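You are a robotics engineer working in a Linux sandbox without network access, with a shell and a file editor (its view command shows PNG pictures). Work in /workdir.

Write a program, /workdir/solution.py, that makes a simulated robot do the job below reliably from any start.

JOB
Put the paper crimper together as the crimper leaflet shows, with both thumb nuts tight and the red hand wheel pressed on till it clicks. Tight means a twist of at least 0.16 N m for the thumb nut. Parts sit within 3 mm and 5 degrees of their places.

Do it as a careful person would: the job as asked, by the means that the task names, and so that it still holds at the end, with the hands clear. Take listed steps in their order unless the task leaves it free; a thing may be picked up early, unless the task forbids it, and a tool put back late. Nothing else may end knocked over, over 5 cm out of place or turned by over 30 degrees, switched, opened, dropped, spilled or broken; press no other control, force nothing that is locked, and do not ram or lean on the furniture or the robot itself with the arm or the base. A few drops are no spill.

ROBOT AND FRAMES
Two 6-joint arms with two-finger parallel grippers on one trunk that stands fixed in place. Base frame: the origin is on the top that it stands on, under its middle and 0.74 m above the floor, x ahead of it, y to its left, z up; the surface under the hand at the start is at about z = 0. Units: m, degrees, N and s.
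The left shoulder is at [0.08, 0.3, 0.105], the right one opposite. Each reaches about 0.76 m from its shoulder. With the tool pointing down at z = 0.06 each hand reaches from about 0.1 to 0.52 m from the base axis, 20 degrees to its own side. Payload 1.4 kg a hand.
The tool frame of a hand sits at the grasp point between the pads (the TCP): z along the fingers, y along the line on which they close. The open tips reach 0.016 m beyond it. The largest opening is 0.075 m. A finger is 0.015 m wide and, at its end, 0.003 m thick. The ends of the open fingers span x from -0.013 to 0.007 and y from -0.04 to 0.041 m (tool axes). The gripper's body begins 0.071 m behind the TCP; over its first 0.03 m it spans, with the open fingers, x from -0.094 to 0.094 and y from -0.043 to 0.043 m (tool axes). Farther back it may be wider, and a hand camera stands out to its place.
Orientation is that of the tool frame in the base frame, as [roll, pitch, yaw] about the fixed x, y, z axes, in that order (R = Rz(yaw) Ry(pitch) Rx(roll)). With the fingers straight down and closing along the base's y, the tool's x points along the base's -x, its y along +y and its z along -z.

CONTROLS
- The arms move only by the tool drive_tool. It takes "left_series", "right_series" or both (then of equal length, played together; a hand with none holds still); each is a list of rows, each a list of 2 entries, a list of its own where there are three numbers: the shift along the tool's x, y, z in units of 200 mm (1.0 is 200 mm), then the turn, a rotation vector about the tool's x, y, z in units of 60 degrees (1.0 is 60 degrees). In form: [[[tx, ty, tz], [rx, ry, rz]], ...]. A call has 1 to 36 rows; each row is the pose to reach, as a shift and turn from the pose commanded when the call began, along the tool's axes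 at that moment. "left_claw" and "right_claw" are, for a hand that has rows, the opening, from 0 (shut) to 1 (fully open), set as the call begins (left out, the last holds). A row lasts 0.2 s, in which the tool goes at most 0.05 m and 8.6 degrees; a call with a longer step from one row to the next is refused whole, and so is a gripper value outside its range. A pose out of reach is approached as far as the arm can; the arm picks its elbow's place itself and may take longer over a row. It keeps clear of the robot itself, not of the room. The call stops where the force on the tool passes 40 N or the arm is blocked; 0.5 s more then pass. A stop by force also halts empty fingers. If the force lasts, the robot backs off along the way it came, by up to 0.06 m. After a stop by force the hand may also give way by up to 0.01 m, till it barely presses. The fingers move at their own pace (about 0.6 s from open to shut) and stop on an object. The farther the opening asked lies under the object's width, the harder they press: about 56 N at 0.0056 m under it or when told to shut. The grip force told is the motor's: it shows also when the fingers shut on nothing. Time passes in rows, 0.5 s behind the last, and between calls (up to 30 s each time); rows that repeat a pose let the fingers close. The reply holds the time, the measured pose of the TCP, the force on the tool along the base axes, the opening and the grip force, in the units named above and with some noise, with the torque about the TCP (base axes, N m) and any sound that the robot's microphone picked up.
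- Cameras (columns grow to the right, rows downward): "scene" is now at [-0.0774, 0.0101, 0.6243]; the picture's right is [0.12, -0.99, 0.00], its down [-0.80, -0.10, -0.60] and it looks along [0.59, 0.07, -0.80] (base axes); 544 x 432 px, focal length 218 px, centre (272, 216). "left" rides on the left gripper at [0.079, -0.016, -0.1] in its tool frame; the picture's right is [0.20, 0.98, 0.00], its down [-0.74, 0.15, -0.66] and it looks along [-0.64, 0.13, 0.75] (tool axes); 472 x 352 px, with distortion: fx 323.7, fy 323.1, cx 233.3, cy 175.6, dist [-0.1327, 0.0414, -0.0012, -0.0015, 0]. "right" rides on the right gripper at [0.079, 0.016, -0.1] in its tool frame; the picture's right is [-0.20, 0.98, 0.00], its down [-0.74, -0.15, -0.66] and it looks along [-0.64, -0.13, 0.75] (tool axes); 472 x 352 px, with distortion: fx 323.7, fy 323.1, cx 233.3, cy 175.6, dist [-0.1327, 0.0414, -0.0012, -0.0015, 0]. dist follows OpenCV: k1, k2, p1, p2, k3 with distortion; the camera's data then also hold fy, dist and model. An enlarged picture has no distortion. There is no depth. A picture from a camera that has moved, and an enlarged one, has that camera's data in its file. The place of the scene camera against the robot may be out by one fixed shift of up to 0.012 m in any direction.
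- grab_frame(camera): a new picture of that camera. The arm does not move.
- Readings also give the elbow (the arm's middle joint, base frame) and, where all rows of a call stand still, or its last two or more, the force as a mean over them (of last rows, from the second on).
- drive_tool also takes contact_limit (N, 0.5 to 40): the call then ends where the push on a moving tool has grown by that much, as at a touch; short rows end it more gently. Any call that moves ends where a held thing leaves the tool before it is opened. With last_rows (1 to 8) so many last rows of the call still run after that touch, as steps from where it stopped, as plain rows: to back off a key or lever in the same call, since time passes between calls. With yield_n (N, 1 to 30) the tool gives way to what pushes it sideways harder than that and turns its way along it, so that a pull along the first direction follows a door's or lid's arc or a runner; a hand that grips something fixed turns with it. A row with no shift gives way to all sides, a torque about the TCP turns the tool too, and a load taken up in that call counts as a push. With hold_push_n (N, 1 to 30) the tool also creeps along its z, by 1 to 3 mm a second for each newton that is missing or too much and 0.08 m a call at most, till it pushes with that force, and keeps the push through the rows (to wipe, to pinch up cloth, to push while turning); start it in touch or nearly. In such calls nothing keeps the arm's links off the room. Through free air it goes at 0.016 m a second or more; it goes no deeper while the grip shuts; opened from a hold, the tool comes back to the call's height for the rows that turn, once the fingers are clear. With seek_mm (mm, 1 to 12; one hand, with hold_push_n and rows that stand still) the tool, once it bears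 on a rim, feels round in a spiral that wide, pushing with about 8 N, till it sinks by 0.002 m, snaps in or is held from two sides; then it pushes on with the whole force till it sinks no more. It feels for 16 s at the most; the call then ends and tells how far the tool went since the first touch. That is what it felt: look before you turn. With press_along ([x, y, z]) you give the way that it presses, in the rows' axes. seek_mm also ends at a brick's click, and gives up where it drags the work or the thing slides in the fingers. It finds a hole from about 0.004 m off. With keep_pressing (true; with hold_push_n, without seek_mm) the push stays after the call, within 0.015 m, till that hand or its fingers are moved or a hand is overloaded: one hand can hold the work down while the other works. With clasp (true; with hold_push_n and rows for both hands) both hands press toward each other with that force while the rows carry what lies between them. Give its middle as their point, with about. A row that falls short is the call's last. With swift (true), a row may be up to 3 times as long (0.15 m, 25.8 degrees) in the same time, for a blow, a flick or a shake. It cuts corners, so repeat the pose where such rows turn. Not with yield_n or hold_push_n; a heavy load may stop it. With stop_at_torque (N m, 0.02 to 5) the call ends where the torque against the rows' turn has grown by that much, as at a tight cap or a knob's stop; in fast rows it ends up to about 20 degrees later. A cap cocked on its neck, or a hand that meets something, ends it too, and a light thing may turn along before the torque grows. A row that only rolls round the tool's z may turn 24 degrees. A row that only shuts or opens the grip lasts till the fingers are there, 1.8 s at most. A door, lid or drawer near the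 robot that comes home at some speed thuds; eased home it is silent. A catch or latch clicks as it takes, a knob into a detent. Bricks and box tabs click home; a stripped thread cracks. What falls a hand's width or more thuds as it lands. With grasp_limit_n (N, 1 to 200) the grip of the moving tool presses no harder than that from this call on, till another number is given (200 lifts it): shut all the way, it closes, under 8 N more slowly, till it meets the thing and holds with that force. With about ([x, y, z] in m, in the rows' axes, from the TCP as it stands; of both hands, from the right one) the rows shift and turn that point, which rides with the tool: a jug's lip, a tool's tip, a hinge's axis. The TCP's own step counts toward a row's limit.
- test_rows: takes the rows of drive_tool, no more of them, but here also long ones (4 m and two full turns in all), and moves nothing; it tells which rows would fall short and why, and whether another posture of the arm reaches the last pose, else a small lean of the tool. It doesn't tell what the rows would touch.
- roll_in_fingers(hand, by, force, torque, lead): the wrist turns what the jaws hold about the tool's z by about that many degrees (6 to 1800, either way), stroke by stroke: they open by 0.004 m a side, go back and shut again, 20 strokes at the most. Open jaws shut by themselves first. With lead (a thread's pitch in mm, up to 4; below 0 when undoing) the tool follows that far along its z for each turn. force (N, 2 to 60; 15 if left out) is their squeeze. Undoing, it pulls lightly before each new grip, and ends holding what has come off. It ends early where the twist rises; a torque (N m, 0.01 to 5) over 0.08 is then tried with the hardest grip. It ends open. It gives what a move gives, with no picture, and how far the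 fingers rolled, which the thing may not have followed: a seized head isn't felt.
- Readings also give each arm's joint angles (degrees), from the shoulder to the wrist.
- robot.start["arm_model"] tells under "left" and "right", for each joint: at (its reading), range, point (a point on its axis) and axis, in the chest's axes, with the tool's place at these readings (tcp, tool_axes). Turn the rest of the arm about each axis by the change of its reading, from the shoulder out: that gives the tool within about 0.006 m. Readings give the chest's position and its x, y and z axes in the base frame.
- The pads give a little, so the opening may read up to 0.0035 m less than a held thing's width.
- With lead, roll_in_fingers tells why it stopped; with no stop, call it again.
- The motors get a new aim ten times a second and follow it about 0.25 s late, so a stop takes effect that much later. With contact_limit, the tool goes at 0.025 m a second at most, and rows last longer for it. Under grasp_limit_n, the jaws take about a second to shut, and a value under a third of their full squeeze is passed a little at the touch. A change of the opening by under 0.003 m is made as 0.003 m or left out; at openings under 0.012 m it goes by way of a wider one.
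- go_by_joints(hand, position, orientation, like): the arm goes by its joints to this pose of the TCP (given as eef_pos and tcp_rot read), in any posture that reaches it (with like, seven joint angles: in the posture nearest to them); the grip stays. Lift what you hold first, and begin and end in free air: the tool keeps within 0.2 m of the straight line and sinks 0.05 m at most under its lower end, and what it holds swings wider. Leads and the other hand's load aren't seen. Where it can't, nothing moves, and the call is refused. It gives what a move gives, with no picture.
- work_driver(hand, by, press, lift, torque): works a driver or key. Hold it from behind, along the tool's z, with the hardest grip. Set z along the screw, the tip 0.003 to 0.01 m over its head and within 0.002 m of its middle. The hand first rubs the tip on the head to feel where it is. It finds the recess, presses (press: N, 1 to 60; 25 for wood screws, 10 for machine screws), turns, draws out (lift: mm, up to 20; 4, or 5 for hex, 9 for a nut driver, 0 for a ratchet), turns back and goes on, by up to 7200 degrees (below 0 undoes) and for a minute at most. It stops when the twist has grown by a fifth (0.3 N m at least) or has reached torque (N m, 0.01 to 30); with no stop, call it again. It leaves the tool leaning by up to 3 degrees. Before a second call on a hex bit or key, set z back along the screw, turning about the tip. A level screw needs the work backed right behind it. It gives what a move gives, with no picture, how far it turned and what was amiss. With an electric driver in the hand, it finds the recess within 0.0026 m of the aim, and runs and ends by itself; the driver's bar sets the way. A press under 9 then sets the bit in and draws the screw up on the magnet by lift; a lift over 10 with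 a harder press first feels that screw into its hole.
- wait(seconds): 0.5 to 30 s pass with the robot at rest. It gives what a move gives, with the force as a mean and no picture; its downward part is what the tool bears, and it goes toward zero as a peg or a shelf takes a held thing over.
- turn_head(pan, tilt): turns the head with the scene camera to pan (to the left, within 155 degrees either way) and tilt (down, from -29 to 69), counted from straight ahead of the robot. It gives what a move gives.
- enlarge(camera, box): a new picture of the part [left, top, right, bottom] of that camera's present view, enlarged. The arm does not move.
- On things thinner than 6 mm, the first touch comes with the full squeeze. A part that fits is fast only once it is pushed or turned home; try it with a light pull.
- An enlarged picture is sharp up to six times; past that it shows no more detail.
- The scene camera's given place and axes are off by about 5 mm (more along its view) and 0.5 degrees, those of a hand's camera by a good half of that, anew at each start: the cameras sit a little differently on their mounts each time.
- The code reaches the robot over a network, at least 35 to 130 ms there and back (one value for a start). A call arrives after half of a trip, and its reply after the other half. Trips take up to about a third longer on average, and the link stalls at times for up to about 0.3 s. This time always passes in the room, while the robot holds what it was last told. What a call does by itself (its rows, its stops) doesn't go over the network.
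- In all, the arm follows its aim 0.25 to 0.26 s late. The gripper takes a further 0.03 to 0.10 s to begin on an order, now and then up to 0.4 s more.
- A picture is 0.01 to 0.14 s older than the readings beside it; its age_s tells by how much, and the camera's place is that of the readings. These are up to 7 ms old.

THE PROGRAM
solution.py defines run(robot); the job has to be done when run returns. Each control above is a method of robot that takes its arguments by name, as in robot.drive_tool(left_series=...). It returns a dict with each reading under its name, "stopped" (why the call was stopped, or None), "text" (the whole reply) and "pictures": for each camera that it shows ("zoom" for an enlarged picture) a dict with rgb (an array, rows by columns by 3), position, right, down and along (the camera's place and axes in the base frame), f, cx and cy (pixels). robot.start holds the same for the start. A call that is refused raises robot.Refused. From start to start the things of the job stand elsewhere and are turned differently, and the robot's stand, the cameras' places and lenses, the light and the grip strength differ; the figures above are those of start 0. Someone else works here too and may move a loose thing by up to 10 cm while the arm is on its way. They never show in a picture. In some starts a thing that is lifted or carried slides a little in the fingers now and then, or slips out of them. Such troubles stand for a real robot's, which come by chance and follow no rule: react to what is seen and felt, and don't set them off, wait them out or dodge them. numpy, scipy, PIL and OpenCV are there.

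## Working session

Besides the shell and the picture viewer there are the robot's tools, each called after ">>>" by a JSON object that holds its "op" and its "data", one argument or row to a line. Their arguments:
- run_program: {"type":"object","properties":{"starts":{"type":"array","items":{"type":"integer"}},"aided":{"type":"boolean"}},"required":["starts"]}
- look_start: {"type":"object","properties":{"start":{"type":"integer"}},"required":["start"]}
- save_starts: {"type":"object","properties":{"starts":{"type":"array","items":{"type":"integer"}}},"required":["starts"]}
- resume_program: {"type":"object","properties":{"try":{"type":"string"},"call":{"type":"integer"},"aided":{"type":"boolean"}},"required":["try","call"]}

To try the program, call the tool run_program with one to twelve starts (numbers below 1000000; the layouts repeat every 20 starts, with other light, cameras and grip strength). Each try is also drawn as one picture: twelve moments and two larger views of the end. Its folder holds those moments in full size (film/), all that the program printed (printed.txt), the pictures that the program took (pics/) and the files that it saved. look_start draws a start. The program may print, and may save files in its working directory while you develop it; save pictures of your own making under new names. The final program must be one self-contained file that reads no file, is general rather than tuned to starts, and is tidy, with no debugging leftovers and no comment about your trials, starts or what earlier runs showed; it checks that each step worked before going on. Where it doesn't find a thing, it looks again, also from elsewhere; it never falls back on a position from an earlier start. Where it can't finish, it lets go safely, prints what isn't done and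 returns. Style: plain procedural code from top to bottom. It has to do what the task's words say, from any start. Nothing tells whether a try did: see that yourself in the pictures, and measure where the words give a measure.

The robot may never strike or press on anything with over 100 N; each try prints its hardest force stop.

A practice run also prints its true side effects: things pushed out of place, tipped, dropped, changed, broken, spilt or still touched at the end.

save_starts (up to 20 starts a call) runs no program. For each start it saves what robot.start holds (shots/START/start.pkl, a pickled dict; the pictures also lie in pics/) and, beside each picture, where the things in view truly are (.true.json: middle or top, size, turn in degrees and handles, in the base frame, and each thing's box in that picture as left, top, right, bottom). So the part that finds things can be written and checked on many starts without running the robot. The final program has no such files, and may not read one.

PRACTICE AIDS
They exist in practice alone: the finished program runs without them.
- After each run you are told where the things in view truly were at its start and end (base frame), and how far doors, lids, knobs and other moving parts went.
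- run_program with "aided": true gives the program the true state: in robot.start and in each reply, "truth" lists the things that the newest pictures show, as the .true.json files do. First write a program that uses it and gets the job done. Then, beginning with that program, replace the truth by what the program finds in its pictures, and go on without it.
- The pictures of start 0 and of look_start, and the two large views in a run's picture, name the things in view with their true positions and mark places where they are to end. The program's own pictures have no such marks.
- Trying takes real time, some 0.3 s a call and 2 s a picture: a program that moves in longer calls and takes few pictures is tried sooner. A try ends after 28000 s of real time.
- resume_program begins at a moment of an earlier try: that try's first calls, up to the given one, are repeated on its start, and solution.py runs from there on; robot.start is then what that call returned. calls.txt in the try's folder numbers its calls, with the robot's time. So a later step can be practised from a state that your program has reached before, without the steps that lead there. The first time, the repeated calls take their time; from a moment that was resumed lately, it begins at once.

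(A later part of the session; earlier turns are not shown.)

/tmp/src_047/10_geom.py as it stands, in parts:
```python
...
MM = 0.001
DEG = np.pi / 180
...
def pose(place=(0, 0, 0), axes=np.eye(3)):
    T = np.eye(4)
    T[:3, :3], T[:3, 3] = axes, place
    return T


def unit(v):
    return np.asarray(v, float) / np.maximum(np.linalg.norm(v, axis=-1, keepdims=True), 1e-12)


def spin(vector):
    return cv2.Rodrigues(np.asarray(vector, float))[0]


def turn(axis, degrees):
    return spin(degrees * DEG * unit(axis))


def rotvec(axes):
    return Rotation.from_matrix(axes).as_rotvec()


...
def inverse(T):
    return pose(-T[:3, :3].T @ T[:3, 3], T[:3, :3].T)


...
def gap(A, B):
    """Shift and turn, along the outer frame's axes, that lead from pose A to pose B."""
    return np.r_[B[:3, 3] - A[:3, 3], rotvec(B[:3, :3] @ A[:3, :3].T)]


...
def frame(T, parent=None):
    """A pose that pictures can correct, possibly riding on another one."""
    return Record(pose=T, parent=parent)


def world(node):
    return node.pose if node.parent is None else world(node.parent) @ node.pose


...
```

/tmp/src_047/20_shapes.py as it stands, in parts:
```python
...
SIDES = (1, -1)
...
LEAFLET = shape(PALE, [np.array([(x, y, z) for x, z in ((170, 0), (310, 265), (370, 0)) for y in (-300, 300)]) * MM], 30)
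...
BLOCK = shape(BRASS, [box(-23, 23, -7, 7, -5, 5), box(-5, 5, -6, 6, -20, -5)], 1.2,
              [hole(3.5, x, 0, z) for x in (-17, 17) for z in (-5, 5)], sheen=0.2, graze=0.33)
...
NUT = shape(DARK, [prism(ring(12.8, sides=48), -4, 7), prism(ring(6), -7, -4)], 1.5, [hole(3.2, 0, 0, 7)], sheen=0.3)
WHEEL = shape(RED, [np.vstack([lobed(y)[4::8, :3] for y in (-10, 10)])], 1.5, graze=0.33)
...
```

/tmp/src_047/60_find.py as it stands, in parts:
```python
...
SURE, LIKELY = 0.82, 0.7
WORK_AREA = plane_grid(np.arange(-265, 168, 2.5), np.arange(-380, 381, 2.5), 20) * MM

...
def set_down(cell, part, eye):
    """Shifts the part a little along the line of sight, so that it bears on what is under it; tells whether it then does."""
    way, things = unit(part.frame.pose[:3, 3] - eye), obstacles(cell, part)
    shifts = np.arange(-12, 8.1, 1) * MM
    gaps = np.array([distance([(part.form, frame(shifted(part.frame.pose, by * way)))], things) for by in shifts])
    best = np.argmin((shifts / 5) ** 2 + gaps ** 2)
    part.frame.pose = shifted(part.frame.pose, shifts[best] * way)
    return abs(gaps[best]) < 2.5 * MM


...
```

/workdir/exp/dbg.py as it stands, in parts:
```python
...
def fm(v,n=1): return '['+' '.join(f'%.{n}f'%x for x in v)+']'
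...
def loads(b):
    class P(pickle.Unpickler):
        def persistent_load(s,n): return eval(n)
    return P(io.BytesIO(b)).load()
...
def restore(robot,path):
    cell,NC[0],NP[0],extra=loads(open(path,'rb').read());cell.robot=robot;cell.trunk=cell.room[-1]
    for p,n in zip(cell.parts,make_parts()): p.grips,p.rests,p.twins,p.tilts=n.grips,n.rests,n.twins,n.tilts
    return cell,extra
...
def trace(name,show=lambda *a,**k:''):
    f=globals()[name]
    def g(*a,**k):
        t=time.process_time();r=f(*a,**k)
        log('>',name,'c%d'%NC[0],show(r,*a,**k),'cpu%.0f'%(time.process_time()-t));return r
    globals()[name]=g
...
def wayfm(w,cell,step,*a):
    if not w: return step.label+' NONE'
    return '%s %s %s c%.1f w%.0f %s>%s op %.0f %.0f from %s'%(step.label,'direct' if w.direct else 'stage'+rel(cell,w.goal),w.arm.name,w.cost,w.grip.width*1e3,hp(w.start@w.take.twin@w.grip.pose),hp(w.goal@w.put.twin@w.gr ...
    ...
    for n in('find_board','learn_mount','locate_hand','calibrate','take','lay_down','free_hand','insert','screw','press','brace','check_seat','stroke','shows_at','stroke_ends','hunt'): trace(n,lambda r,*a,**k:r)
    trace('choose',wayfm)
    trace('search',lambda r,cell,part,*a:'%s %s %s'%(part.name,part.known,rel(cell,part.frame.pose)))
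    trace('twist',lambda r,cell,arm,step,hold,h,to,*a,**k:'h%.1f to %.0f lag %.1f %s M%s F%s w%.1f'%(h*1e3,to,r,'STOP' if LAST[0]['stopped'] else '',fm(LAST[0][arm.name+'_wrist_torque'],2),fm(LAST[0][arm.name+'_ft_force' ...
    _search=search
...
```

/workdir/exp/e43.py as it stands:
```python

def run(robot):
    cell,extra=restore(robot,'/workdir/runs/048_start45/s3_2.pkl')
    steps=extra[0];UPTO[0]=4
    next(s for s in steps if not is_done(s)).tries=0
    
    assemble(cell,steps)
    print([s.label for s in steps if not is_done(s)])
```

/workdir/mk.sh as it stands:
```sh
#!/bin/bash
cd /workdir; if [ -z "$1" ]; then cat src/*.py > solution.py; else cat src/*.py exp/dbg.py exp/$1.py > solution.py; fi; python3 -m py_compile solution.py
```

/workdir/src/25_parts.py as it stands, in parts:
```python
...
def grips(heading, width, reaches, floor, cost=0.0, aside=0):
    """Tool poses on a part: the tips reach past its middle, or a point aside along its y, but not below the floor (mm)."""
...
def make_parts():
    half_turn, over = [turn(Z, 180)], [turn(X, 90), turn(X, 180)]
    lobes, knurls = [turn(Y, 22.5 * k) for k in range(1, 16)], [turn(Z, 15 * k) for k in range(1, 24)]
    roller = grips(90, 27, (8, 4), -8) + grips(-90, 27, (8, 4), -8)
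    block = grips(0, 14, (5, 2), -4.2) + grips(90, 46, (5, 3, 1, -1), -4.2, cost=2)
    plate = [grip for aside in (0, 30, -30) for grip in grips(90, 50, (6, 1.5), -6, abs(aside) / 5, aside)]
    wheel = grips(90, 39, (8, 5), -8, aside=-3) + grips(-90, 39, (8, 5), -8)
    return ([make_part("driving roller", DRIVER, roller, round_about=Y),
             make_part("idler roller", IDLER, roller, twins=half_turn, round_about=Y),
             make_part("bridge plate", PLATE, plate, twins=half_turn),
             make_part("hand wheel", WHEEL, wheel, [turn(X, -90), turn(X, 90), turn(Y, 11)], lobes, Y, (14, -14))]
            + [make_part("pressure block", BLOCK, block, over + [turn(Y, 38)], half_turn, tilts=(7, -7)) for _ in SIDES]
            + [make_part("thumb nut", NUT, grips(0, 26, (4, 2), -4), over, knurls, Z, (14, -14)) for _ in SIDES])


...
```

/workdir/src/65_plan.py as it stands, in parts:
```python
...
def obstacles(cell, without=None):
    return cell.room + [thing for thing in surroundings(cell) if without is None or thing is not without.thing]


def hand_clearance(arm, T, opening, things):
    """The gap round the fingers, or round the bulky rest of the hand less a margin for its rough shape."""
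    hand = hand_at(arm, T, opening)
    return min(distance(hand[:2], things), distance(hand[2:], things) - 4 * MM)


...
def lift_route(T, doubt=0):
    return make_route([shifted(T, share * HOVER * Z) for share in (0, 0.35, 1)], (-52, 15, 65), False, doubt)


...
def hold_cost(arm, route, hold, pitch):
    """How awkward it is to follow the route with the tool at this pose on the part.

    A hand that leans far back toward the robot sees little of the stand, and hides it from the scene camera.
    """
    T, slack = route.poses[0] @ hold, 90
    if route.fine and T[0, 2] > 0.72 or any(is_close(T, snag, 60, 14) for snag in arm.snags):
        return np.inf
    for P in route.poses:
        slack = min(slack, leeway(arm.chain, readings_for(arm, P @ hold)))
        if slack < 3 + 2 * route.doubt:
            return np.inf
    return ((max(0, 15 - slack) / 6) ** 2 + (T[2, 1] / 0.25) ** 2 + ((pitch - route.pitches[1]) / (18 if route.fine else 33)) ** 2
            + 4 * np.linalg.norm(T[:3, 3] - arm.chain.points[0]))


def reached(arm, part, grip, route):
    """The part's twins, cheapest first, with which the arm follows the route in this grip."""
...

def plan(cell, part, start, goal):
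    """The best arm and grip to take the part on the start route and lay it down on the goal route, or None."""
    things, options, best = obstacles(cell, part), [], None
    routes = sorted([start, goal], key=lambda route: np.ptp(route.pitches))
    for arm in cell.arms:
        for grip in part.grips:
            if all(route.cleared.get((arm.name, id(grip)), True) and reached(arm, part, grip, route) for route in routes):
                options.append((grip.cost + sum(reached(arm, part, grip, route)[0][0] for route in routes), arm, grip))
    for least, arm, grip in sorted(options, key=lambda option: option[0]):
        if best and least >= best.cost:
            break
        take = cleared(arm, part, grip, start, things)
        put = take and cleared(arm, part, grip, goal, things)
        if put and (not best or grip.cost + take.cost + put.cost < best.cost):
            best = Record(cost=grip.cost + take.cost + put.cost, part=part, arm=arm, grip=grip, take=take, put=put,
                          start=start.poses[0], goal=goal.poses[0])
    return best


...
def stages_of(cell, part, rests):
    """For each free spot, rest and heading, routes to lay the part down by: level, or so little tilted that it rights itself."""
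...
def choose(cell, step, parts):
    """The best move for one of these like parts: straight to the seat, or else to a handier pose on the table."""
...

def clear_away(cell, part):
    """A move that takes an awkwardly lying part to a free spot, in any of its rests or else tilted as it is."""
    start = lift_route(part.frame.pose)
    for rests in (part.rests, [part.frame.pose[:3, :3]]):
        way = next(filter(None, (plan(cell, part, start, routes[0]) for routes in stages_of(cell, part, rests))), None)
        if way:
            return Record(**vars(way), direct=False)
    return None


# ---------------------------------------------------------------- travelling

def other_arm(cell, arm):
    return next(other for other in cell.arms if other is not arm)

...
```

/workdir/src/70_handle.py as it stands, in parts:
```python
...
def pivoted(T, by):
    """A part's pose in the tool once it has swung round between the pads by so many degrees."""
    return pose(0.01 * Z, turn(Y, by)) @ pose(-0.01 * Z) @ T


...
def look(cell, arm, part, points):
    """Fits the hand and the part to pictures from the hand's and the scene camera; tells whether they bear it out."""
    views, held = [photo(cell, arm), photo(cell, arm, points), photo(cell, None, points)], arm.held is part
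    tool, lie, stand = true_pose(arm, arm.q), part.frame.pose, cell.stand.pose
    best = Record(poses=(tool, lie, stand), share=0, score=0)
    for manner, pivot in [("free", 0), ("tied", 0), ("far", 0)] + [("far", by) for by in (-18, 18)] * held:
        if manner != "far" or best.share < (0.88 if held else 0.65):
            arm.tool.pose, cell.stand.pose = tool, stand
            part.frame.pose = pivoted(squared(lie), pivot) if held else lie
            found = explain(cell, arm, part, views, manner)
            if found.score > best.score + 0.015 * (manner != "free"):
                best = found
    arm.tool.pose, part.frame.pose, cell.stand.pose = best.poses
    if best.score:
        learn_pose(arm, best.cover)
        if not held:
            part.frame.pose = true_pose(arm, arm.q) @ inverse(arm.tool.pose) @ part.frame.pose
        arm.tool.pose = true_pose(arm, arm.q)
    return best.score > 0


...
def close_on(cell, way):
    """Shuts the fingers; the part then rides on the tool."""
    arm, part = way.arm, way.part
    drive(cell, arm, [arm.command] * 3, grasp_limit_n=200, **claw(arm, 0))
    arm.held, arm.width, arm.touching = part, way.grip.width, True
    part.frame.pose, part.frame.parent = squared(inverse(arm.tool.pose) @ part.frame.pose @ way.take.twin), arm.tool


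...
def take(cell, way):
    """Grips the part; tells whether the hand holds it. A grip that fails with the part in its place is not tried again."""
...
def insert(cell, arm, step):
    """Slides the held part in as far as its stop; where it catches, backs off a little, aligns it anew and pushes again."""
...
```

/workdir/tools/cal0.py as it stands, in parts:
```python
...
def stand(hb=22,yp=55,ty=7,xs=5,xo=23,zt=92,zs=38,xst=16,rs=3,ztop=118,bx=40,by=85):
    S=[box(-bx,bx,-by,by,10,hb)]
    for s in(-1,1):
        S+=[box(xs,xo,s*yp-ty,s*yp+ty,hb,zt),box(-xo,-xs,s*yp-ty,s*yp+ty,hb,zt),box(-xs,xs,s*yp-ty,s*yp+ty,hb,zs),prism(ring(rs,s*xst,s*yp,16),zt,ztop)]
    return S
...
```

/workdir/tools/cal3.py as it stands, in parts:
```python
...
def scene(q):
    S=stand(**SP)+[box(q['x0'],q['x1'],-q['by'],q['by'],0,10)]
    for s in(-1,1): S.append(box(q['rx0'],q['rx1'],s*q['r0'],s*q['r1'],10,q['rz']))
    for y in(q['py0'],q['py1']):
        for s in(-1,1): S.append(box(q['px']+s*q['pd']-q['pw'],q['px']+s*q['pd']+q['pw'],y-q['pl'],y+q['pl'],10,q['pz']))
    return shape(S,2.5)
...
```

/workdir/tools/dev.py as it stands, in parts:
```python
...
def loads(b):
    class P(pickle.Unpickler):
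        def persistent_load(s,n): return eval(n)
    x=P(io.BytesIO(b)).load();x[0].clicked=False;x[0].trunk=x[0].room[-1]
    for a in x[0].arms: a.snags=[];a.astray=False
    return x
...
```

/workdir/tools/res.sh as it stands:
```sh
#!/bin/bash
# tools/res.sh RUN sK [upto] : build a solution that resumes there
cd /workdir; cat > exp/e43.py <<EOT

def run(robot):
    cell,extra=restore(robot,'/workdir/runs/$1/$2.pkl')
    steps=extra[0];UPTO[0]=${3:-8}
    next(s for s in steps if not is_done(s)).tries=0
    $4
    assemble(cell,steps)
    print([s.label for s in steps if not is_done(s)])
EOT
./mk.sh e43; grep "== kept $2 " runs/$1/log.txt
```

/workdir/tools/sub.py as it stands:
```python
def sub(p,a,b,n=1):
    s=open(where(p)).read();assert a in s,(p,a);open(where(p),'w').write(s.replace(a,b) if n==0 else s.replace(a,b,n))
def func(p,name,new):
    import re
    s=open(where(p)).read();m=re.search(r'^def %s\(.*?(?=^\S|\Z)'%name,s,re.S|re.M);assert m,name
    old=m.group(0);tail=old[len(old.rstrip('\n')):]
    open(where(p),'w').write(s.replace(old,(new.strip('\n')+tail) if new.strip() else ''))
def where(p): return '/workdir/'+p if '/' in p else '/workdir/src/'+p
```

View /workdir/view/a.png

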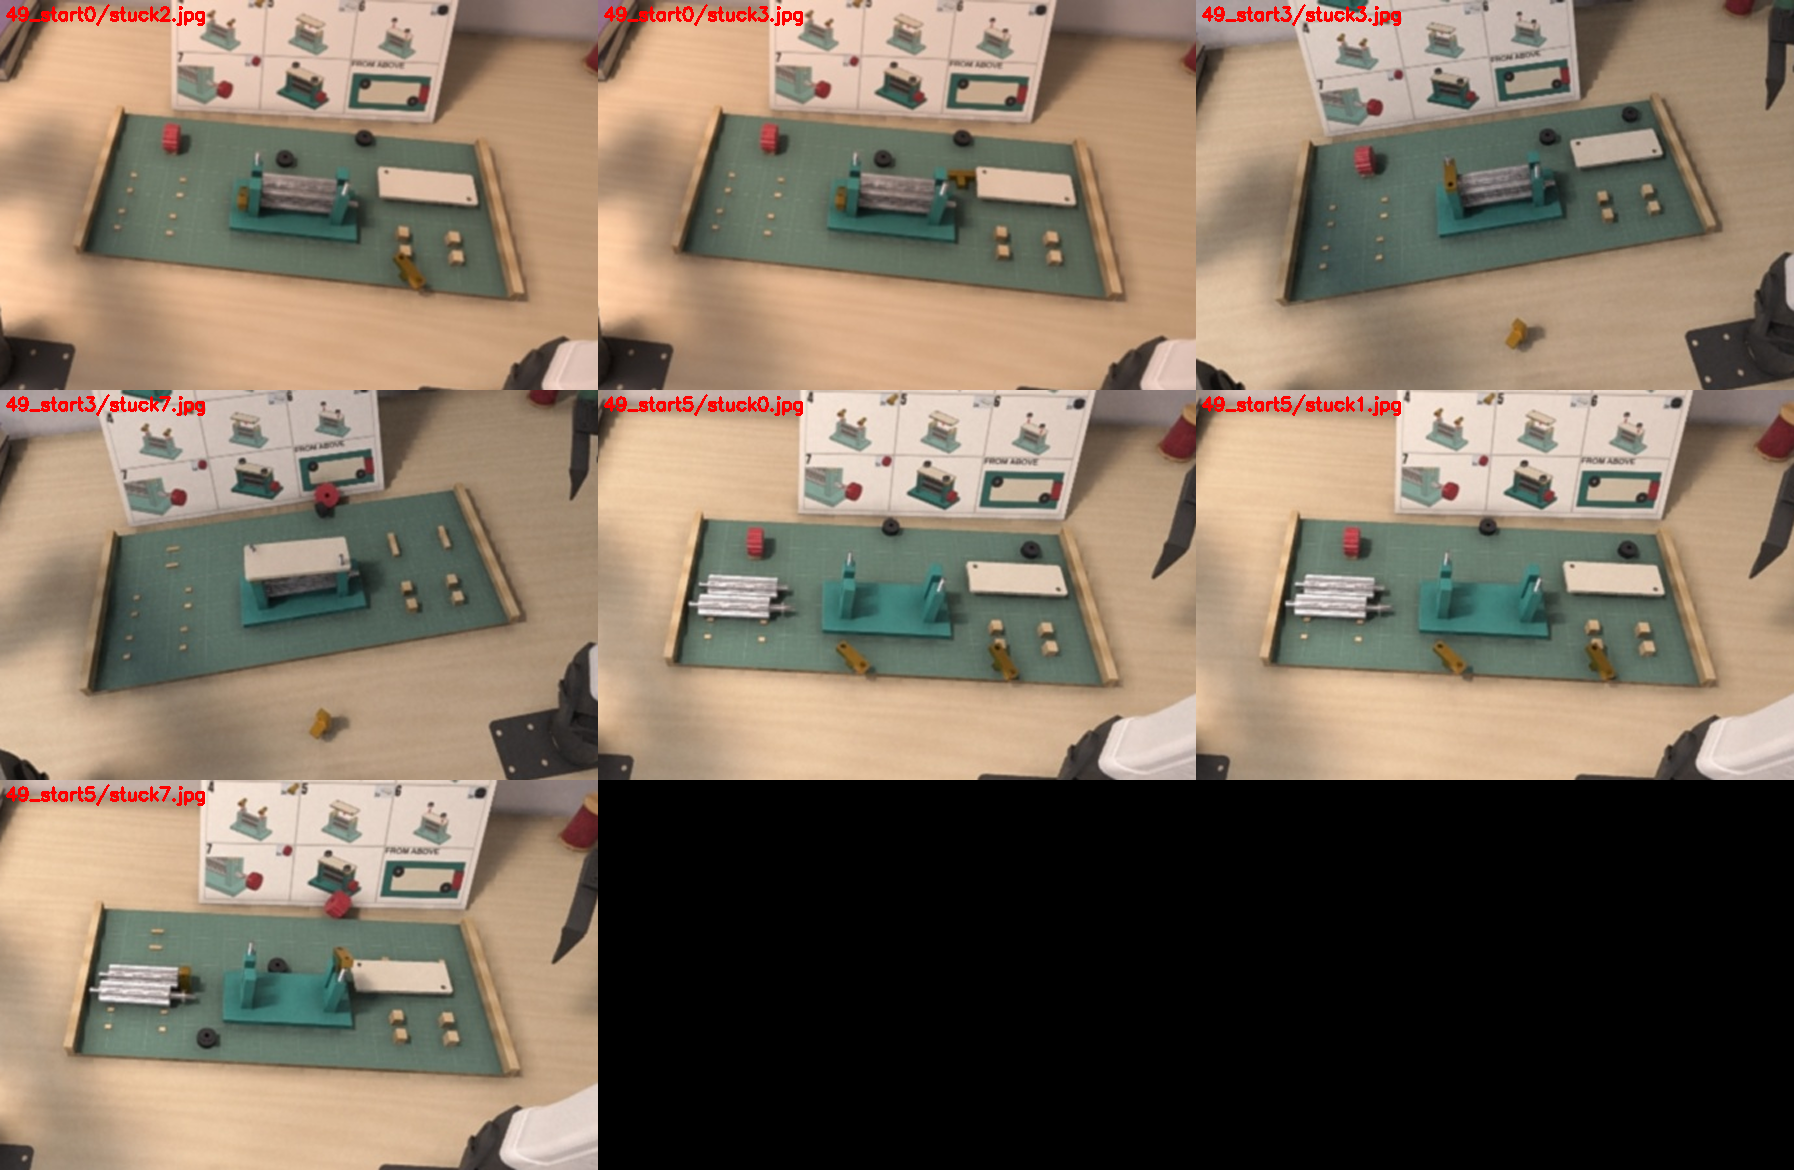

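```bash
cd /workdir && cat /tmp/sum_049* | grep -c DROP; cat /tmp/sum_049* | grep DROP | awk '{print $3,$4}' | sort | uniq -c; python3 - <<'E'
import json,glob,numpy as np
for n in range(20):
    t=json.load(open(glob.glob(f'/workdir/shots/{n}/pics/*scene.true.json')[0]))['things']
    s=[x for x in t if x['name']=='crimper stand'][0];l=[x for x in t if x['name']=='crimper leaflet'][0]
    if n==0: print(l)
    print(n,np.round((np.array(l['centre'])-np.r_[s['centre'][:2],0])*1e3),{k:v for k,v in l.items() if k in('size','turn','yaw','turn_deg','yaw_deg')})
E
grep -hE "DROP hand|TRUE" runs/049*/log.txt | grep -A1 "DROP hand" | grep -v '^--' | cut -c1-90
```

```text
98
     15 bridge plate
      7 driving roller
     10 hand wheel
      6 idler roller
     16 left block
     15 left thumb
     14 right block
     15 right thumb
{'name': 'crimper leaflet', 'centre': [0.589, -0.053, 0.133], 'size': [0.42, 0.193, 0.265], 'yaw': -87.0, 'tilt': 0, 'foot_top_z': [0.0, 0.265], 'box': [252, 105, 380, 197]}
0 [284.  -3. 133.] {'size': [0.42, 0.193, 0.265], 'yaw': -87.0}
1 [274. -55. 133.] {'size': [0.42, 0.193, 0.265], 'yaw': -89.0}
2 [282.  11. 133.] {'size': [0.42, 0.193, 0.265], 'yaw': -91.0}
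3 [275.  52. 133.] {'size': [0.42, 0.193, 0.265], 'yaw': -89.0}
4 [279.  51. 133.] {'size': [0.42, 0.193, 0.265], 'yaw': -92.0}
5 [283. -80. 133.] {'size': [0.42, 0.193, 0.265], 'yaw': -88.0}
6 [281. -14. 133.] {'size': [0.42, 0.193, 0.265], 'yaw': -87.0}
7 [285.  65. 133.] {'size': [0.42, 0.193, 0.265], 'yaw': -90.0}
8 [284.   5. 133.] {'size': [0.42, 0.193, 0.265], 'yaw': -89.0}
9 [285.  23. 133.] {'size': [0.42, 0.193, 0.265], 'yaw': -90.0}
10 [278. -76. 133.] {'size': [0.42, 0.193, 0.265], 'yaw': -89.0}
11 [272.   0. 133.] {'size': [0.42, 0.193, 0.265], 'yaw': -90.0}
12 [275.  12. 133.] {'size': [0.42, 0.193, 0.265], 'yaw': -90.0}
13 [278. -10. 133.] {'size': [0.42, 0.193, 0.265], 'yaw': -88.0}
14 [272.   0. 133.] {'size': [0.42, 0.193, 0.265], 'yaw': -90.0}
15 [272.   0. 133.] {'size': [0.42, 0.193, 0.265], 'yaw': -90.0}
16 [285. -31. 133.] {'size': [0.42, 0.193, 0.265], 'yaw': -86.0}
17 [281. -52. 133.] {'size': [0.42, 0.193, 0.265], 'yaw': -87.0}
18 [272.   0. 133.] {'size': [0.42, 0.193, 0.265], 'yaw': -90.0}
19 [277. -24. 133.] {'size': [0.42, 0.193, 0.265], 'yaw': -90.0}
> DROP hand wheel from [84 15 147 -4 -5 1] c1795
> TRUE 27 [[0.389, -0.096, 0.02]]
> DROP hand wheel from [13 165 157 -6 -4 -25] c1909
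> TRUE 28 [[0.34, 0.146, 0.02]]
> DROP hand wheel from [46 99 153 -55 -46 56] c2006
> TRUE 29 [[0.351, 0.053, 0.027]]
> DROP hand wheel from [-0 -108 41 -1 0 0] c2350
> TRUE 1 [[0.265, 0.09, 0.024]]
> DROP hand wheel from [71 -29 161 -5 -3 2] c1961
> TRUE 30 [[0.377, -0.177, 0.02]]
> DROP hand wheel from [7 -95 158 -3 1 -1] c2085
> TRUE 31 [[0.314, -0.249, 0.02]]
> DROP hand wheel from [8 -103 164 -12 11 -10] c2178
> TRUE 32 [[0.314, -0.247, 0.02]]
> DROP hand wheel from [101 190 122 0 -10 1] c1515
> TRUE 29 [[0.402, 0.187, 0.03]]
> DROP hand wheel from [41 -60 143 -1 1 1] c1564
> TRUE 30 [[0.479, -0.06, 0.021]]
> DROP hand wheel from [55 -56 133 -5 -2 1] c1469
> TRUE 27 [[0.479, -0.186, 0.023]]
```

```bash
cd /workdir && cat tools/find_test.py; for d in 049_start3 049_start5; do grep -A400 "DROP hand wheel" runs/$d/log.txt | tail -n 120 | grep -E "^   b|search" | tail -n 32 | cut -c1-70 | paste - - ; echo; done; grep -B3 -A3 "search c851" runs/049_start3/log.txt
```

```text
import sys;sys.path.insert(0,'/workdir/tools')
from dev import *
def test(n):
    m=Mosaic(n);cell=m.cell;cell.room.insert(0,(CHOCKS,cell.stand));cell.stand.parent=None;t=time.time()
    survey(cell);scan(cell,cell.parts);s=[t for t in m.truth if t['name']=='crimper stand'][0]['centre'];o='%d t%.0f'%(n,time.time()-t)
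    for p in cell.parts:
        if not p.known: o+=' | %s MISSING'%p.name;continue
        W=inverse(cell.stand.pose)@p.frame.pose;c=carry(W,(p.form.corners.min(0)+p.form.corners.max(0))/2)
        t=min([t for t in m.truth if t['name']==p.name],key=lambda t:np.linalg.norm(np.array(t['centre'])-[s[0],s[1],0]-c))
        o+=' | %s %s t%.0f/%d'%(p.name[-3:],fm((c-np.array(t['centre'])+[s[0],s[1],0])*1e3,0),angle(W[:3,2],Z),t['tilt']) 
    return o+'\n'
if __name__=='__main__':
    from multiprocessing import Pool
    print(''.join(Pool(2).map(test,[1,4,6,10,12,13,14,15,16,18])))
   b c1661 0.44 [461 -76 21 -6 10 58]	> search c1661 hand wheel False [169 -61 21 -6 10 58] cpu1
   b c1666 0.74 [468 -76 18 -0 0 -161]	   b c1667 0.74 [473 -76 8 -86 -4 -11]
   b c1668 0.74 [471 -76 11 -90 -0 -0]	> search c1668 hand wheel False [172 -60 19 -90 -0 0] cpu2
   b c1674 0.83 [467 -77 17 0 0 147]	   b c1675 0.83 [468 -79 16 -3 -1 -31]
   b c1676 0.82 [467 -77 17 0 0 147]	> search c1676 hand wheel False [173 -52 23 0 0 147] cpu2
   b c1685 0.70 [466 -73 15 -0 -0 145]	   b c1686 0.73 [467 -74 16 0 -0 146]
   b c1687 0.68 [466 -75 18 2 11 -22]	> search c1687 hand wheel False [174 -60 18 2 11 -22] cpu2
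   b c1696 0.86 [465 -75 19 -2 11 17]	   b c1697 0.87 [467 -76 18 16 3 -161]
   b c1698 0.55 [455 -60 21 0 0 -17]	> search c1698 hand wheel False [163 -45 21 0 0 -17] cpu1
> search c1706 hand wheel False [163 -45 21 0 0 -17] cpu0	   b c1715 0.68 [465 -78 19 -0 0 167]
   b c1716 0.69 [465 -78 19 -0 -0 -13]	   b c1717 0.70 [464 -76 20 -0 0 167]
> search c1717 hand wheel False [172 -61 19 -0 -0 167] cpu2	   b c1726 0.79 [467 -75 19 -0 -0 23]
   b c1727 0.33 [449 -106 30 0 0 91]	   b c1728 0.58 [464 -82 20 0 0 167]
> search c1728 hand wheel False [172 -66 20 -0 -0 168] cpu2	> search c1736 hand wheel False [172 -66 20 -0 -0 168] cpu0
   b c1745 0.55 [469 -75 19 0 -0 34]	   b c1746 0.54 [470 -73 20 0 0 107]
   b c1747 0.43 [460 -70 22 0 0 18]	> search c1747 hand wheel False [168 -55 22 0 -0 18] cpu2

> search c1487 hand wheel False [168 -84 29 0 -0 131] cpu2	   b c1502 0.47 [485 -176 21 0 -0 -25]
   b c1503 0.47 [488 -165 17 0 -0 165]	> search c1503 hand wheel False [180 -71 17 0 -0 166] cpu1
> search c1511 hand wheel False [180 -71 17 0 -0 166] cpu0	> search c1519 hand wheel False [180 -71 17 0 -0 166] cpu0
   b c1528 0.72 [483 -183 19 7 -6 55]	   b c1529 0.71 [483 -181 21 12 6 -122]
   b c1530 0.70 [483 -181 20 12 6 -123]	> search c1530 hand wheel False [175 -88 20 12 6 -123] cpu2
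> search c1538 hand wheel False [175 -88 20 12 6 -123] cpu0	> search c1546 hand wheel False [175 -88 20 12 6 -123] cpu0
> search c1554 hand wheel False [175 -88 20 12 6 -123] cpu0	   b c1559 0.87 [486 -181 18 0 0 -50]
   b c1560 0.88 [486 -182 17 0 -0 130]	   b c1561 0.86 [483 -181 21 0 -0 131]
> search c1561 hand wheel False [168 -84 29 0 -0 131] cpu2	   b c1574 0.46 [487 -169 22 -15 3 155]
   b c1575 0.47 [487 -188 18 0 0 65]	> search c1575 hand wheel False [180 -94 18 0 -0 66] cpu1
> search c1583 hand wheel False [180 -94 18 0 -0 66] cpu0	> search c1591 hand wheel False [180 -94 18 0 -0 66] cpu0
   b c1600 0.73 [482 -180 21 12 6 -122]	   b c1601 0.73 [482 -181 20 12 6 -122]
   b c1602 0.73 [483 -183 19 8 7 -127]	> search c1602 hand wheel False [172 -79 24 8 7 -127] cpu2
   b c1611 0.74 [491 -163 11 -93 -3 -3]	> search c1611 hand wheel False [178 -78 17 -93 -4 -3] cpu1
> search c1619 hand wheel False [178 -78 17 -93 -4 -3] cpu0	   b c1628 0.66 [489 -174 20 -0 0 141]
   b c1629 0.58 [480 -182 11 -90 -0 -0]	> search c1629 hand wheel False [172 -89 11 -90 -0 0] cpu1

> hunt c849 None cpu6
> choose c849 right pressure block NONE cpu0
   b c851 0.48 [103 -9 18 -46 17 134]
> search c851 pressure block False [-189 3 18 -46 16 135] cpu1
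> choose c851 right pressure block NONE cpu0
> locate_hand c855 True cpu0
   b c857 0.55 [312 44 86 2 126 126]
```

```bash
cd /workdir && python3 - <<'E'
import sys; sys.path.insert(0,'tools')
from sub import *
func('25_parts.py','make_part','''
def face_grips(width, axes=np.eye(3), middle=0):
    """Grips on two faces that the part can't be fitted by: those across y of these axes, about this height (mm)."""
    return [Record(pose=pose(middle * MM * Z, axes) @ grip.pose, width=grip.width, cost=grip.cost + 2)
            for grip in grips(0, width, (4, 0), -50)]


def make_part(name, form, holds, rests=(), twins=(), round_about=np.zeros(3), tilts=(), odd_grips=()):
    """Rests are the further ways in which it can lie, first on its side; twins are the turns that leave it the same.

    Set down at one of the tilts, it still rights itself. The odd grips serve only to get it out of a tight corner.
    """
    node = frame(np.eye(4))
    return Record(name=name, form=form, frame=node, thing=(form, node), grips=holds, odd_grips=list(odd_grips),
                  rests=[np.eye(3), *rests], twins=np.array([pose(axes=R) for R in (np.eye(3), *twins)]), round_about=round_about,
                  tilts=(0, *tilts), radius=np.linalg.norm(form.corners, axis=1).max(), known=False, placed=False)
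''')
sub('25_parts.py','''             make_part("hand wheel", WHEEL, wheel, [turn(X, -90), turn(X, 90), turn(Y, 11)], lobes, Y, (14, -14))]
            + [make_part("pressure block", BLOCK, block, over + [turn(Y, 38)], half_turn, tilts=(7, -7)) for _ in SIDES]
            + [make_part("thumb nut", NUT, grips(0, 26, (4, 2), -4), over, knurls, Z, (14, -14)) for _ in SIDES])''',
'''             make_part("hand wheel", WHEEL, wheel, [turn(X, -90), turn(X, 90), turn(Y, 11)], lobes, Y, (14, -14), face_grips(20))]
            + [make_part("pressure block", BLOCK, block, over + [turn(Y, 38), turn(Y, 90)], half_turn, tilts=(7, -7),
                         odd_grips=face_grips(25, turn(X, 90), -7.5)) for _ in SIDES]
            + [make_part("thumb nut", NUT, grips(0, 26, (4, 2), -4), over, knurls, Z, (14, -14), face_grips(14, turn(X, 90)))
               for _ in SIDES])''')
sub('60_find.py','np.arange(-265, 168, 2.5)','np.arange(-265, 178, 2.5)')
sub('60_find.py','''    way, things = unit(part.frame.pose[:3, 3] - eye), obstacles(cell, part)
''','''    way, things = unit(part.frame.pose[:3, 3] - eye), [thing for thing in obstacles(cell, part) if thing[0] is not LEAFLET]
''')
sub('65_plan.py','if slack < 3 + 2 * route.doubt:','if slack < 3 + 2 * max(route.doubt, 0):')
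sub('65_plan.py','''def plan(cell, part, start, goal):''','''def plan(cell, part, start, goal, odd=False):''')
sub('65_plan.py','''        for grip in part.grips:
''','''        for grip in part.grips + part.odd_grips * odd:
''')
func('65_plan.py','clear_away','''
def clear_away(cell, part):
    """A move by any grip that takes an awkwardly lying part to a free spot, in one of its rests or else tilted as it is.

    If need be, the fingers may brush past what lies next to it.
    """
    stages = stages_of(cell, part, part.rests) + stages_of(cell, part, [part.frame.pose[:3, :3]])
    for doubt in (0, -2, -4):
        start = lift_route(part.frame.pose, doubt)
        way = next(filter(None, (plan(cell, part, start, routes[0], odd=True) for routes in stages)), None)
        if way:
            return Record(**vars(way), direct=False)
    return None
''')
func('70_handle.py','squared','''
def squared(part, T):
    """The part's pose in the tool once the pads have turned it flat against them and centred it."""
    axis = T[:3, np.abs(T[1, :3]).argmax()]
    axes = spin(np.cross(axis * np.sign(axis[1]), Y)) @ T[:3, :3]
    across = part.form.corners @ axes[1]
    return pose(T[:3, 3] * [1, 0, 1] - (across.min() + across.max()) / 2 * Y, axes)
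''')
sub('70_handle.py','pivoted(squared(lie), pivot)','pivoted(squared(part, lie), pivot)')
sub('70_handle.py','squared(inverse(arm.tool.pose)','squared(part, inverse(arm.tool.pose)')
sub('exp/dbg.py','p.grips,p.rests,p.twins,p.tilts=n.grips,n.rests,n.twins,n.tilts','p.grips,p.rests,p.twins,p.tilts,p.odd_grips=n.grips,n.rests,n.twins,n.tilts,n.odd_grips')
sub('tools/dev.py',"    for a in x[0].arms: a.snags=[]","    for p,n in zip(x[0].parts,make_parts()): p.grips,p.rests,p.twins,p.tilts,p.odd_grips=n.grips,n.rests,n.twins,n.tilts,n.odd_grips\n    for a in x[0].arms: a.snags=[]")
E
awk 'length>130{print FILENAME": "FNR": "length}' src/*.py
cat > /tmp/ts.py <<'E'
import sys;sys.path.insert(0,'/workdir/tools')
from dev import *
hp=lambda T:'%.0f/%.0f'%(np.arctan2(-T[0,1],T[1,1])/DEG,np.arctan2(-T[2,0],-T[2,2])/DEG)
def test(job):
    d,k,P=job
    cell,_,_,extra=loads(open(f'/workdir/runs/049_start{d}/stuck{k}.pkl','rb').read());step=extra[0][k]
    ps=[p for p in cell.parts if p.name==step.name and not p.placed]
    if P is not None:
        ps=ps[:1];ps[0].frame.pose=cell.stand.pose@pose(np.array(P[:3])*MM,spin(np.array(P[3:])*DEG));ps[0].known=True
    o=''
    for part in ps:
        t=time.time();w=choose(cell,step,[part]) or clear_away(cell,part)
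        o+='%s %s %s '%(d,k,fm(gap(np.eye(4),inverse(cell.stand.pose)@part.frame.pose)*U,0))+('NONE' if not w else '%s w%.0f %s>%s op %.0f clear %.1f'%(w.arm.name,w.grip.width*1e3,hp(w.start@w.take.twin@w.grip.pose),hp(w.goal@w.put.twin@w.grip.pose),(w.take.opening-w.grip.width)*1e3,1e3*hand_clearance(w.arm,w.start@w.take.twin@w.grip.pose,w.take.opening,obstacles(cell,part))))+' t%.0f\n'%(time.time()-t)
    return o
from multiprocessing import Pool
for o in Pool(2).imap(test,[(0,3,None),(5,0,None),(3,7,[173,-60,21,0,0,147]),(5,7,[174,-86,22,0,0,-50]),(3,3,[-187,0,23]+list(rotvec(turn(Z,44)@turn(Y,90))/DEG))]): print(o,end='')
E
export OMP_NUM_THREADS=1 OPENBLAS_NUM_THREADS=1; time python3 /tmp/ts.py
```

```text
0 3 [70 -97 17 67 72 72] right w25 -86/-5>-60/-5 op 16 clear 1.1 t17
0 3 [1 70 41 0 38 -1] left w46 -90/40>-90/40 op 7 clear -2.2 t24
5 0 [-11 204 24 0 -0 0] NONE t12
3 7 [173 -60 21 0 0 147] right w20 147/-40>60/50 op 7 clear -2.5 t44
5 7 [174 -86 22 0 0 -50] NONE t45
3 3 [-187 0 23 -34 85 34] left w14 -136/50>180/-40 op 16 clear 4.5 t0
real	1m26.559s
user	2m21.996s
sys	0m0.190s
```

```bash
cd /workdir && cat > /tmp/ts2.py <<'E'
import sys;sys.path.insert(0,'/workdir/tools')
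from dev import *
hp=lambda T:'%.0f/%.0f'%(np.arctan2(-T[0,1],T[1,1])/DEG,np.arctan2(-T[2,0],-T[2,2])/DEG)
names={id(v):k for k,v in globals().items() if isinstance(v,Record)}
for d,k,P in [(5,0,None),(5,7,[174,-86,22,0,0,-50])]:
    cell,_,_,extra=loads(open(f'/workdir/runs/049_start{d}/stuck{k}.pkl','rb').read());step=extra[0][k]
    part=[p for p in cell.parts if p.name==step.name and not p.placed][0]
    if P is not None: part.frame.pose=cell.stand.pose@pose(np.array(P[:3])*MM,spin(np.array(P[3:])*DEG));part.known=True
    print([(p.name,fm(gap(np.eye(4),inverse(cell.stand.pose)@world(p.frame))*U,0)) for p in cell.parts[:2]])
    things=obstacles(cell,part);start=lift_route(part.frame.pose,-4);res=[]
    for arm in cell.arms:
        for g in part.grips+part.odd_grips:
            for c,S in reached(arm,part,g,start)[:3]:
                T=part.frame.pose@S@g.pose
                cl=min((hand_clearance(arm,T,g.width+.007,[t])*1e3,names.get(id(t[0]))) for t in things)
                res.append((cl,arm.name,g.width,g.cost,hp(T)))
    for r in sorted(res,reverse=True)[:6]: print(r)
E
export OMP_NUM_THREADS=1 OPENBLAS_NUM_THREADS=1; time python3 /tmp/ts2.py
```

```text
[('driving roller', '[-11 204 24 0 -0 0]'), ('idler roller', '[19 196 26 0 -0 0]')]
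((np.float64(-4.874776330294845), 'IDLER'), 'left', 0.027, 1.0, '-90/-20')
((np.float64(-4.875194874073358), 'IDLER'), 'left', 0.027, 1.0, '90/-25')
((np.float64(-4.8753659708619494), 'IDLER'), 'left', 0.027, 1.0, '90/-20')
((np.float64(-4.883950431510581), 'IDLER'), 'left', 0.027, 1.0, '-90/-15')
((np.float64(-4.885323535492663), 'IDLER'), 'left', 0.027, 1.0, '90/-30')
((np.float64(-4.885835523708462), 'IDLER'), 'left', 0.027, 1.0, '90/-15')
[('driving roller', '[-11 204 24 0 -0 0]'), ('idler roller', '[19 196 26 0 0 0]')]
((np.float64(-4.778977836538329), 'LEAFLET'), 'right', 0.02, 3.0, '-50/50')
((np.float64(-4.778977836538356), 'LEAFLET'), 'right', 0.02, 3.0, '-50/50')
((np.float64(-4.778977836538356), 'LEAFLET'), 'right', 0.02, 3.0, '-50/50')
((np.float64(-4.778977836538356), 'LEAFLET'), 'right', 0.02, 3.0, '-50/50')
((np.float64(-4.778977836538356), 'LEAFLET'), 'right', 0.02, 3.0, '-50/50')
((np.float64(-4.778977836538356), 'LEAFLET'), 'right', 0.02, 3.0, '-50/50')
real	0m7.018s
user	0m6.909s
sys	0m0.076s
```

```bash
cd /workdir && sed -i 's/for doubt in (0, -2, -4):/for doubt in (0, -3, -7):/' src/65_plan.py && python3 - <<'E'
import sys; sys.path.insert(0,'tools')
from sub import *
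sub('exp/dbg.py',"    trace('choose',wayfm)\n","    trace('choose',wayfm)\n    trace('clear_away',lambda w,cell,part:wayfm(w,cell,Record(label=part.name)))\n")
E
tools/res.sh 049_start5 stuck0 2; tail -3 runs/049_start5/calls.txt | cut -c1-100; grep "kept stuck" runs/049*/log.txt; sed -n 94,98p runs/049_start5/calls.txt | cut -c1-100
```

```text
== kept stuck0 at call 95
1631 1800.8 s test_rows
1632 1803.3 s drive_tool
1633 1803.4 s enlarge
runs/049_start0/log.txt:== kept stuck2 at call 723
runs/049_start0/log.txt:== kept stuck3 at call 868
runs/049_start3/log.txt:== kept stuck3 at call 917
runs/049_start3/log.txt:== kept stuck7 at call 1750
runs/049_start5/log.txt:== kept stuck0 at call 95
runs/049_start5/log.txt:== kept stuck1 at call 99
runs/049_start5/log.txt:== kept stuck7 at call 1632
94 111.5 s enlarge
95 116.2 s enlarge
96 137.2 s enlarge
97 137.3 s enlarge
98 137.4 s enlarge
```

>>> {"op": "resume_program", "data": {
  "try": "049_start5",
  "call": 95
}}

```text
start 5: the program ran to its end; ended at 326 s after 193 calls; force stops 0; side effects: none; picture: runs/050_start5/film.png
truly, at the start (base frame, m): driving roller middle [0.265, 0.09, 0.024], turned 9.0 degrees; idler roller middle [0.327, 0.096, 0.024], turned -6.0 degrees; pressure block middle [0.228, -0.243, 0.023], turned -66.0 degrees; pressure block middle [0.223, -0.054, 0.023], turned 135.0 degrees; bridge plate middle [0.363, -0.286, 0.023], turned -90.0 degrees; thumb nut middle [0.453, -0.115, 0.017], turned -97.0 degrees; thumb nut middle [0.421, -0.32, 0.017], turned 134.0 degrees; hand wheel middle [0.404, 0.086, 0.03], turned -180.0 degrees; crimper leaflet middle [0.588, -0.18, 0.133], turned -88.0 degrees; crimper project board middle [0.337, -0.1, 0.014],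 turned -90.0 degrees; crimper stand middle [0.305, -0.1, 0.064], turned -90.0 degrees; purple scrapbook album middle [0.617, 0.475, 0.048], turned -95.0 degrees; grey scrapbook album middle [0.617, 0.475, 0.016], turned -87.0 degrees; red twine spool middle [0.677, -0.63, 0.04], turned 90.0 degrees
truly, at the end (base frame, m): driving roller middle [0.305, -0.111, 0.046], turned 180.0 degrees; idler roller middle [0.305, -0.1, 0.073], turned 0.0 degrees; pressure block middle [0.228, -0.243, 0.023], turned -66.0 degrees; pressure block middle [0.223, -0.054, 0.023], turned 135.0 degrees; bridge plate middle [0.363, -0.286, 0.023], turned -90.0 degrees; thumb nut middle [0.453, -0.115, 0.017], turned -97.0 degrees; thumb nut middle [0.421, -0.32, 0.017], turned 134.0 degrees; hand wheel middle [0.404, 0.086, 0.03], turned -180.0 degrees; crimper stand middle [0.305, -0.1, 0.064], turned -90.0 degrees; purple scrapbook album middle [0.617, 0.475, 0.048], turned -95.0 degrees; crimper project board middle [0.337, -0.1, 0.014], turned -90.0 degrees; grey scrapbook album middle [0.617, 0.475, 0.016], turned -87.0 degrees; crimper leaflet middle [0.588, -0.18, 0.133], turned -88.0 degrees
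['left pressure block', 'right pressure block', 'bridge plate', 'left thumb nut', 'right thumb nut', 'hand wheel']
```

```bash
cd /workdir && grep -v "^   n" runs/050_start5/log.txt | cut -c1-170 | head -50; tools/res.sh 049_start0 stuck2 4
```

```text
> review  True stand [0.4 -0.0 0.0 -0.0 0.0 -0.1]
== kept s0 at call 97
> choose c97 driving roller NONE cpu4
> hunt c97 None cpu0
> choose c97 driving roller NONE cpu4
> choose c97 driving roller NONE cpu4
> hunt c97 None cpu0
> choose c97 driving roller NONE cpu5
> clear_away c97 driving roller stage[89 100 24 -0 -0 0] left c5.0 w27 -90/15>-90/15 op 7 16 from [-11 204 24 0 -0 0] cpu6
 L4 c103 drivi ok sup 0.96/170 0.95/170 0.98/232 0.78/728 dT [-0.1 -1.0 -0.3 -0.1 -0.1 -0.1] dP [0.5 0.6 -0.2 0.5 0.1 0.2] at [-10.9 204.9 23.6 0.5 0.1 0.5]
   s [0.0 0.1 -24.8] short [0.7 -0.2 1.9 -0.3 -0.3 0.1] F [-1 1 -1]  w 33.6
 L5 c108 drivi ok sup 0.96/204 0.96/204 0.97/199 0.79/478 dT [0.1 -0.6 -0.1 0.1 -0.1 -0.0] dP [-0.1 -0.3 -0.4 -0.6 0.2 -0.2] at [-11.3 204.7 23.2 -0.1 0.3 0.5]
   s [0.6 0.1 -12.3] short [2.2 0.2 -0.9 -0.1 0.0 0.2] F [-2 0 -0]  w 33.6
 L6 c113 drivi ok sup 0.92/217 0.93/217 0.96/173 0.72/514 dT [0.2 0.1 0.4 0.0 -0.0 0.1] dP [0.4 -0.3 -0.3 0.1 -0.0 -0.2] at [-10.6 204.3 22.9 -0.0 0.3 0.2]
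> take c120 True cpu4
   s [0.0 0.0 40.0] short [-0.4 0.0 3.0 -0.4 -0.5 -0.1] F [1 -2 -2]  w 26.6
 L7 c130 drivi ok sup 0.98/176 0.98/176 0.91/186 0.91/1162 dT [0.9 -1.1 -2.9 -0.0 -0.0 -0.2] dP [0.3 -0.8 -0.4 -0.5 0.0 -0.2] at [96.4 100.7 53.9 0.2 -0.1 0.4]
   s [-6.8 -0.4 -17.5] short [-0.9 -1.5 8.4 -0.7 -0.6 -0.2] F [-1 -0 -2]  w 26.6
 L8 c135 drivi ok sup 0.95/174 0.94/174 0.90/181 0.81/758 dT [0.8 -1.3 -0.6 -0.2 -0.2 -0.1] dP [-0.2 0.7 0.8 0.4 -0.0 0.1] at [90.7 101.3 28.2 0.9 0.4 0.6]
   s [-1.5 -0.9 0.2] short [0.1 -2.5 5.7 -0.9 -0.3 0.0] F [5 -4 -1]  w 26.6
 L9 c140 drivi ok sup 0.96/161 0.96/161 0.91/173 0.78/658 dT [0.1 -0.7 -0.4 -0.1 -0.0 -0.1] dP [0.1 -0.5 -0.4 -0.6 0.0 0.0] at [89.3 101.7 21.9 0.1 0.3 0.2]
   s [-0.1 -1.5 0.0] short [-0.2 -0.0 0.4 -0.1 -0.0 -0.1] F [0 -1 -2]  w 26.6
   s [0.0 0.0 40.0] short [-1.0 1.2 -3.3 0.2 0.2 -0.0] F [1 -0 0]  w 42.7
 L10 c148 drivi ok sup 0.98/171 0.98/171 0.96/200 0.94/900 dT [1.3 0.1 0.8 -0.1 -0.1 0.2] dP [1.3 0.6 0.4 0.0 -0.1 0.4] at [91.0 100.7 21.9 0.1 -0.1 0.8]
> lay_down c148 True cpu5
> free_hand c148 None cpu0
> review  True stand [0.4 -0.1 0.0 -0.0 0.0 -0.1]
== kept s0_2 at call 153
> choose c153 driving roller direct right c3.2 w27 90/25>90/25 op 16 16 from [91 101 22 0 -0 1] cpu0
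 L11 c160 drivi ok sup 0.99/116 0.99/116 0.96/197 0.81/248 dT [0.9 2.8 0.0 -0.2 -0.1 0.3] dP [-0.3 0.1 0.5 0.1 -0.2 0.2] at [90.7 100.6 22.4 0.2 -0.2 0.8]
   s [0.9 -0.3 -27.1] short [0.2 -0.8 -1.7 0.0 0.4 -0.3] F [-4 -2 0]  w 43.0
 L12 c165 drivi ok sup 0.97/158 0.97/158 0.94/177 0.84/248 dT [-0.1 0.4 0.5 -0.0 -0.0 0.1] dP [0.0 0.1 0.1 -0.3 -0.0 -0.1] at [90.8 100.7 22.5 -0.1 -0.3 0.7]
   s [0.3 -1.0 -16.1] short [0.1 -0.8 -0.2 -0.0 0.0 -0.2] F [0 1 0]  w 43.0
 L13 c170 drivi ok sup 0.94/197 0.94/197 0.94/155 0.88/238 dT [0.7 -0.8 -0.1 -0.0 -0.0 -0.1] dP [-0.3 0.4 0.3 -0.0 0.0 0.3] at [90.5 101.1 22.8 -0.1 -0.3 1.0]
> take c171 True cpu4
   s [0.0 0.0 40.0] short [2.3 1.4 10.6 1.0 -1.2 0.0] F [2 1 -2]  w 26.6
 L14 c181 drivi ok sup 0.95/155 0.95/156 0.97/212 0.83/393 dT [-0.7 0.7 0.5 -0.1 -0.0 0.1] dP [0.1 0.7 -0.4 0.3 0.0 0.2] at [-2.3 1.3 116.4 -0.6 1.0 -0.0]
   s [2.2 -1.4 -5.4] short [-1.6 0.0 2.7 0.4 -0.3 0.0] F [1 -1 -3]  w 26.6
 L15 c198 drivi ok sup 0.94/153 0.94/154 0.97/208 0.85/451 dT [-0.4 0.0 0.3 -0.1 0.0 -0.0] dP [0.1 0.2 -0.1 0.1 -0.0 -0.0] at [0.3 0.4 109.8 0.2 0.6 -0.1]
   s [-0.5 -0.3 -10.1] short [-0.6 0.7 -1.0 -0.4 -0.1 0.2] F [-1 -1 -2]  w 26.6
   s [-0.6 0.7 -10.0] short [-0.4 0.2 2.3 -0.1 -0.4 0.1] F [-0 -2 -3]  w 26.6
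   s [-0.4 0.2 -10.0] short [-0.5 0.2 -1.2 -0.2 -0.1 -0.0] F [3 1 -0]  w 26.6
   s [-0.5 0.2 -10.0] short [-0.6 0.1 2.4 0.1 -0.3 -0.0] F [2 0 -2]  w 26.6
   s [-0.6 0.1 -10.0] short [-1.0 -0.1 1.4 0.0 0.0 0.0] F [2 0 -2]  w 26.6
   s [-1.0 -0.1 -3.7] short [-0.9 0.2 -1.5 -0.1 0.2 0.1] F [-1 -0 0]  w 26.6
 L16 c215 drivi ok sup 0.90/68 0.90/68 0.92/80 0.84/700 dT [-0.9 -1.1 0.6 0.0 -0.0 -0.1] dP [0.1 0.4 -0.3 0.2 -0.0 0.1] at [0.1 -0.9 44.9 0.3 -0.2 -0.2]
> insert c215 True cpu6
   s [0.0 -0.0 71.9] short [-2.8 -3.0 -4.0 -0.7 0.9 -0.0] F [2 1 2]  w 42.7
 L17 c221 drivi ok sup 0.95/70 0.95/70 0.94/131 0.88/752 dT [0.5 -0.6 0.0 -0.2 -0.0 -0.1] dP [0.3 -0.2 -1.5 1.0 -0.1 0.5] at [0.3 -0.2 44.1 1.0 -0.1 0.6]
> check_seat c221 True cpu1
== kept stuck2 at call 723
```

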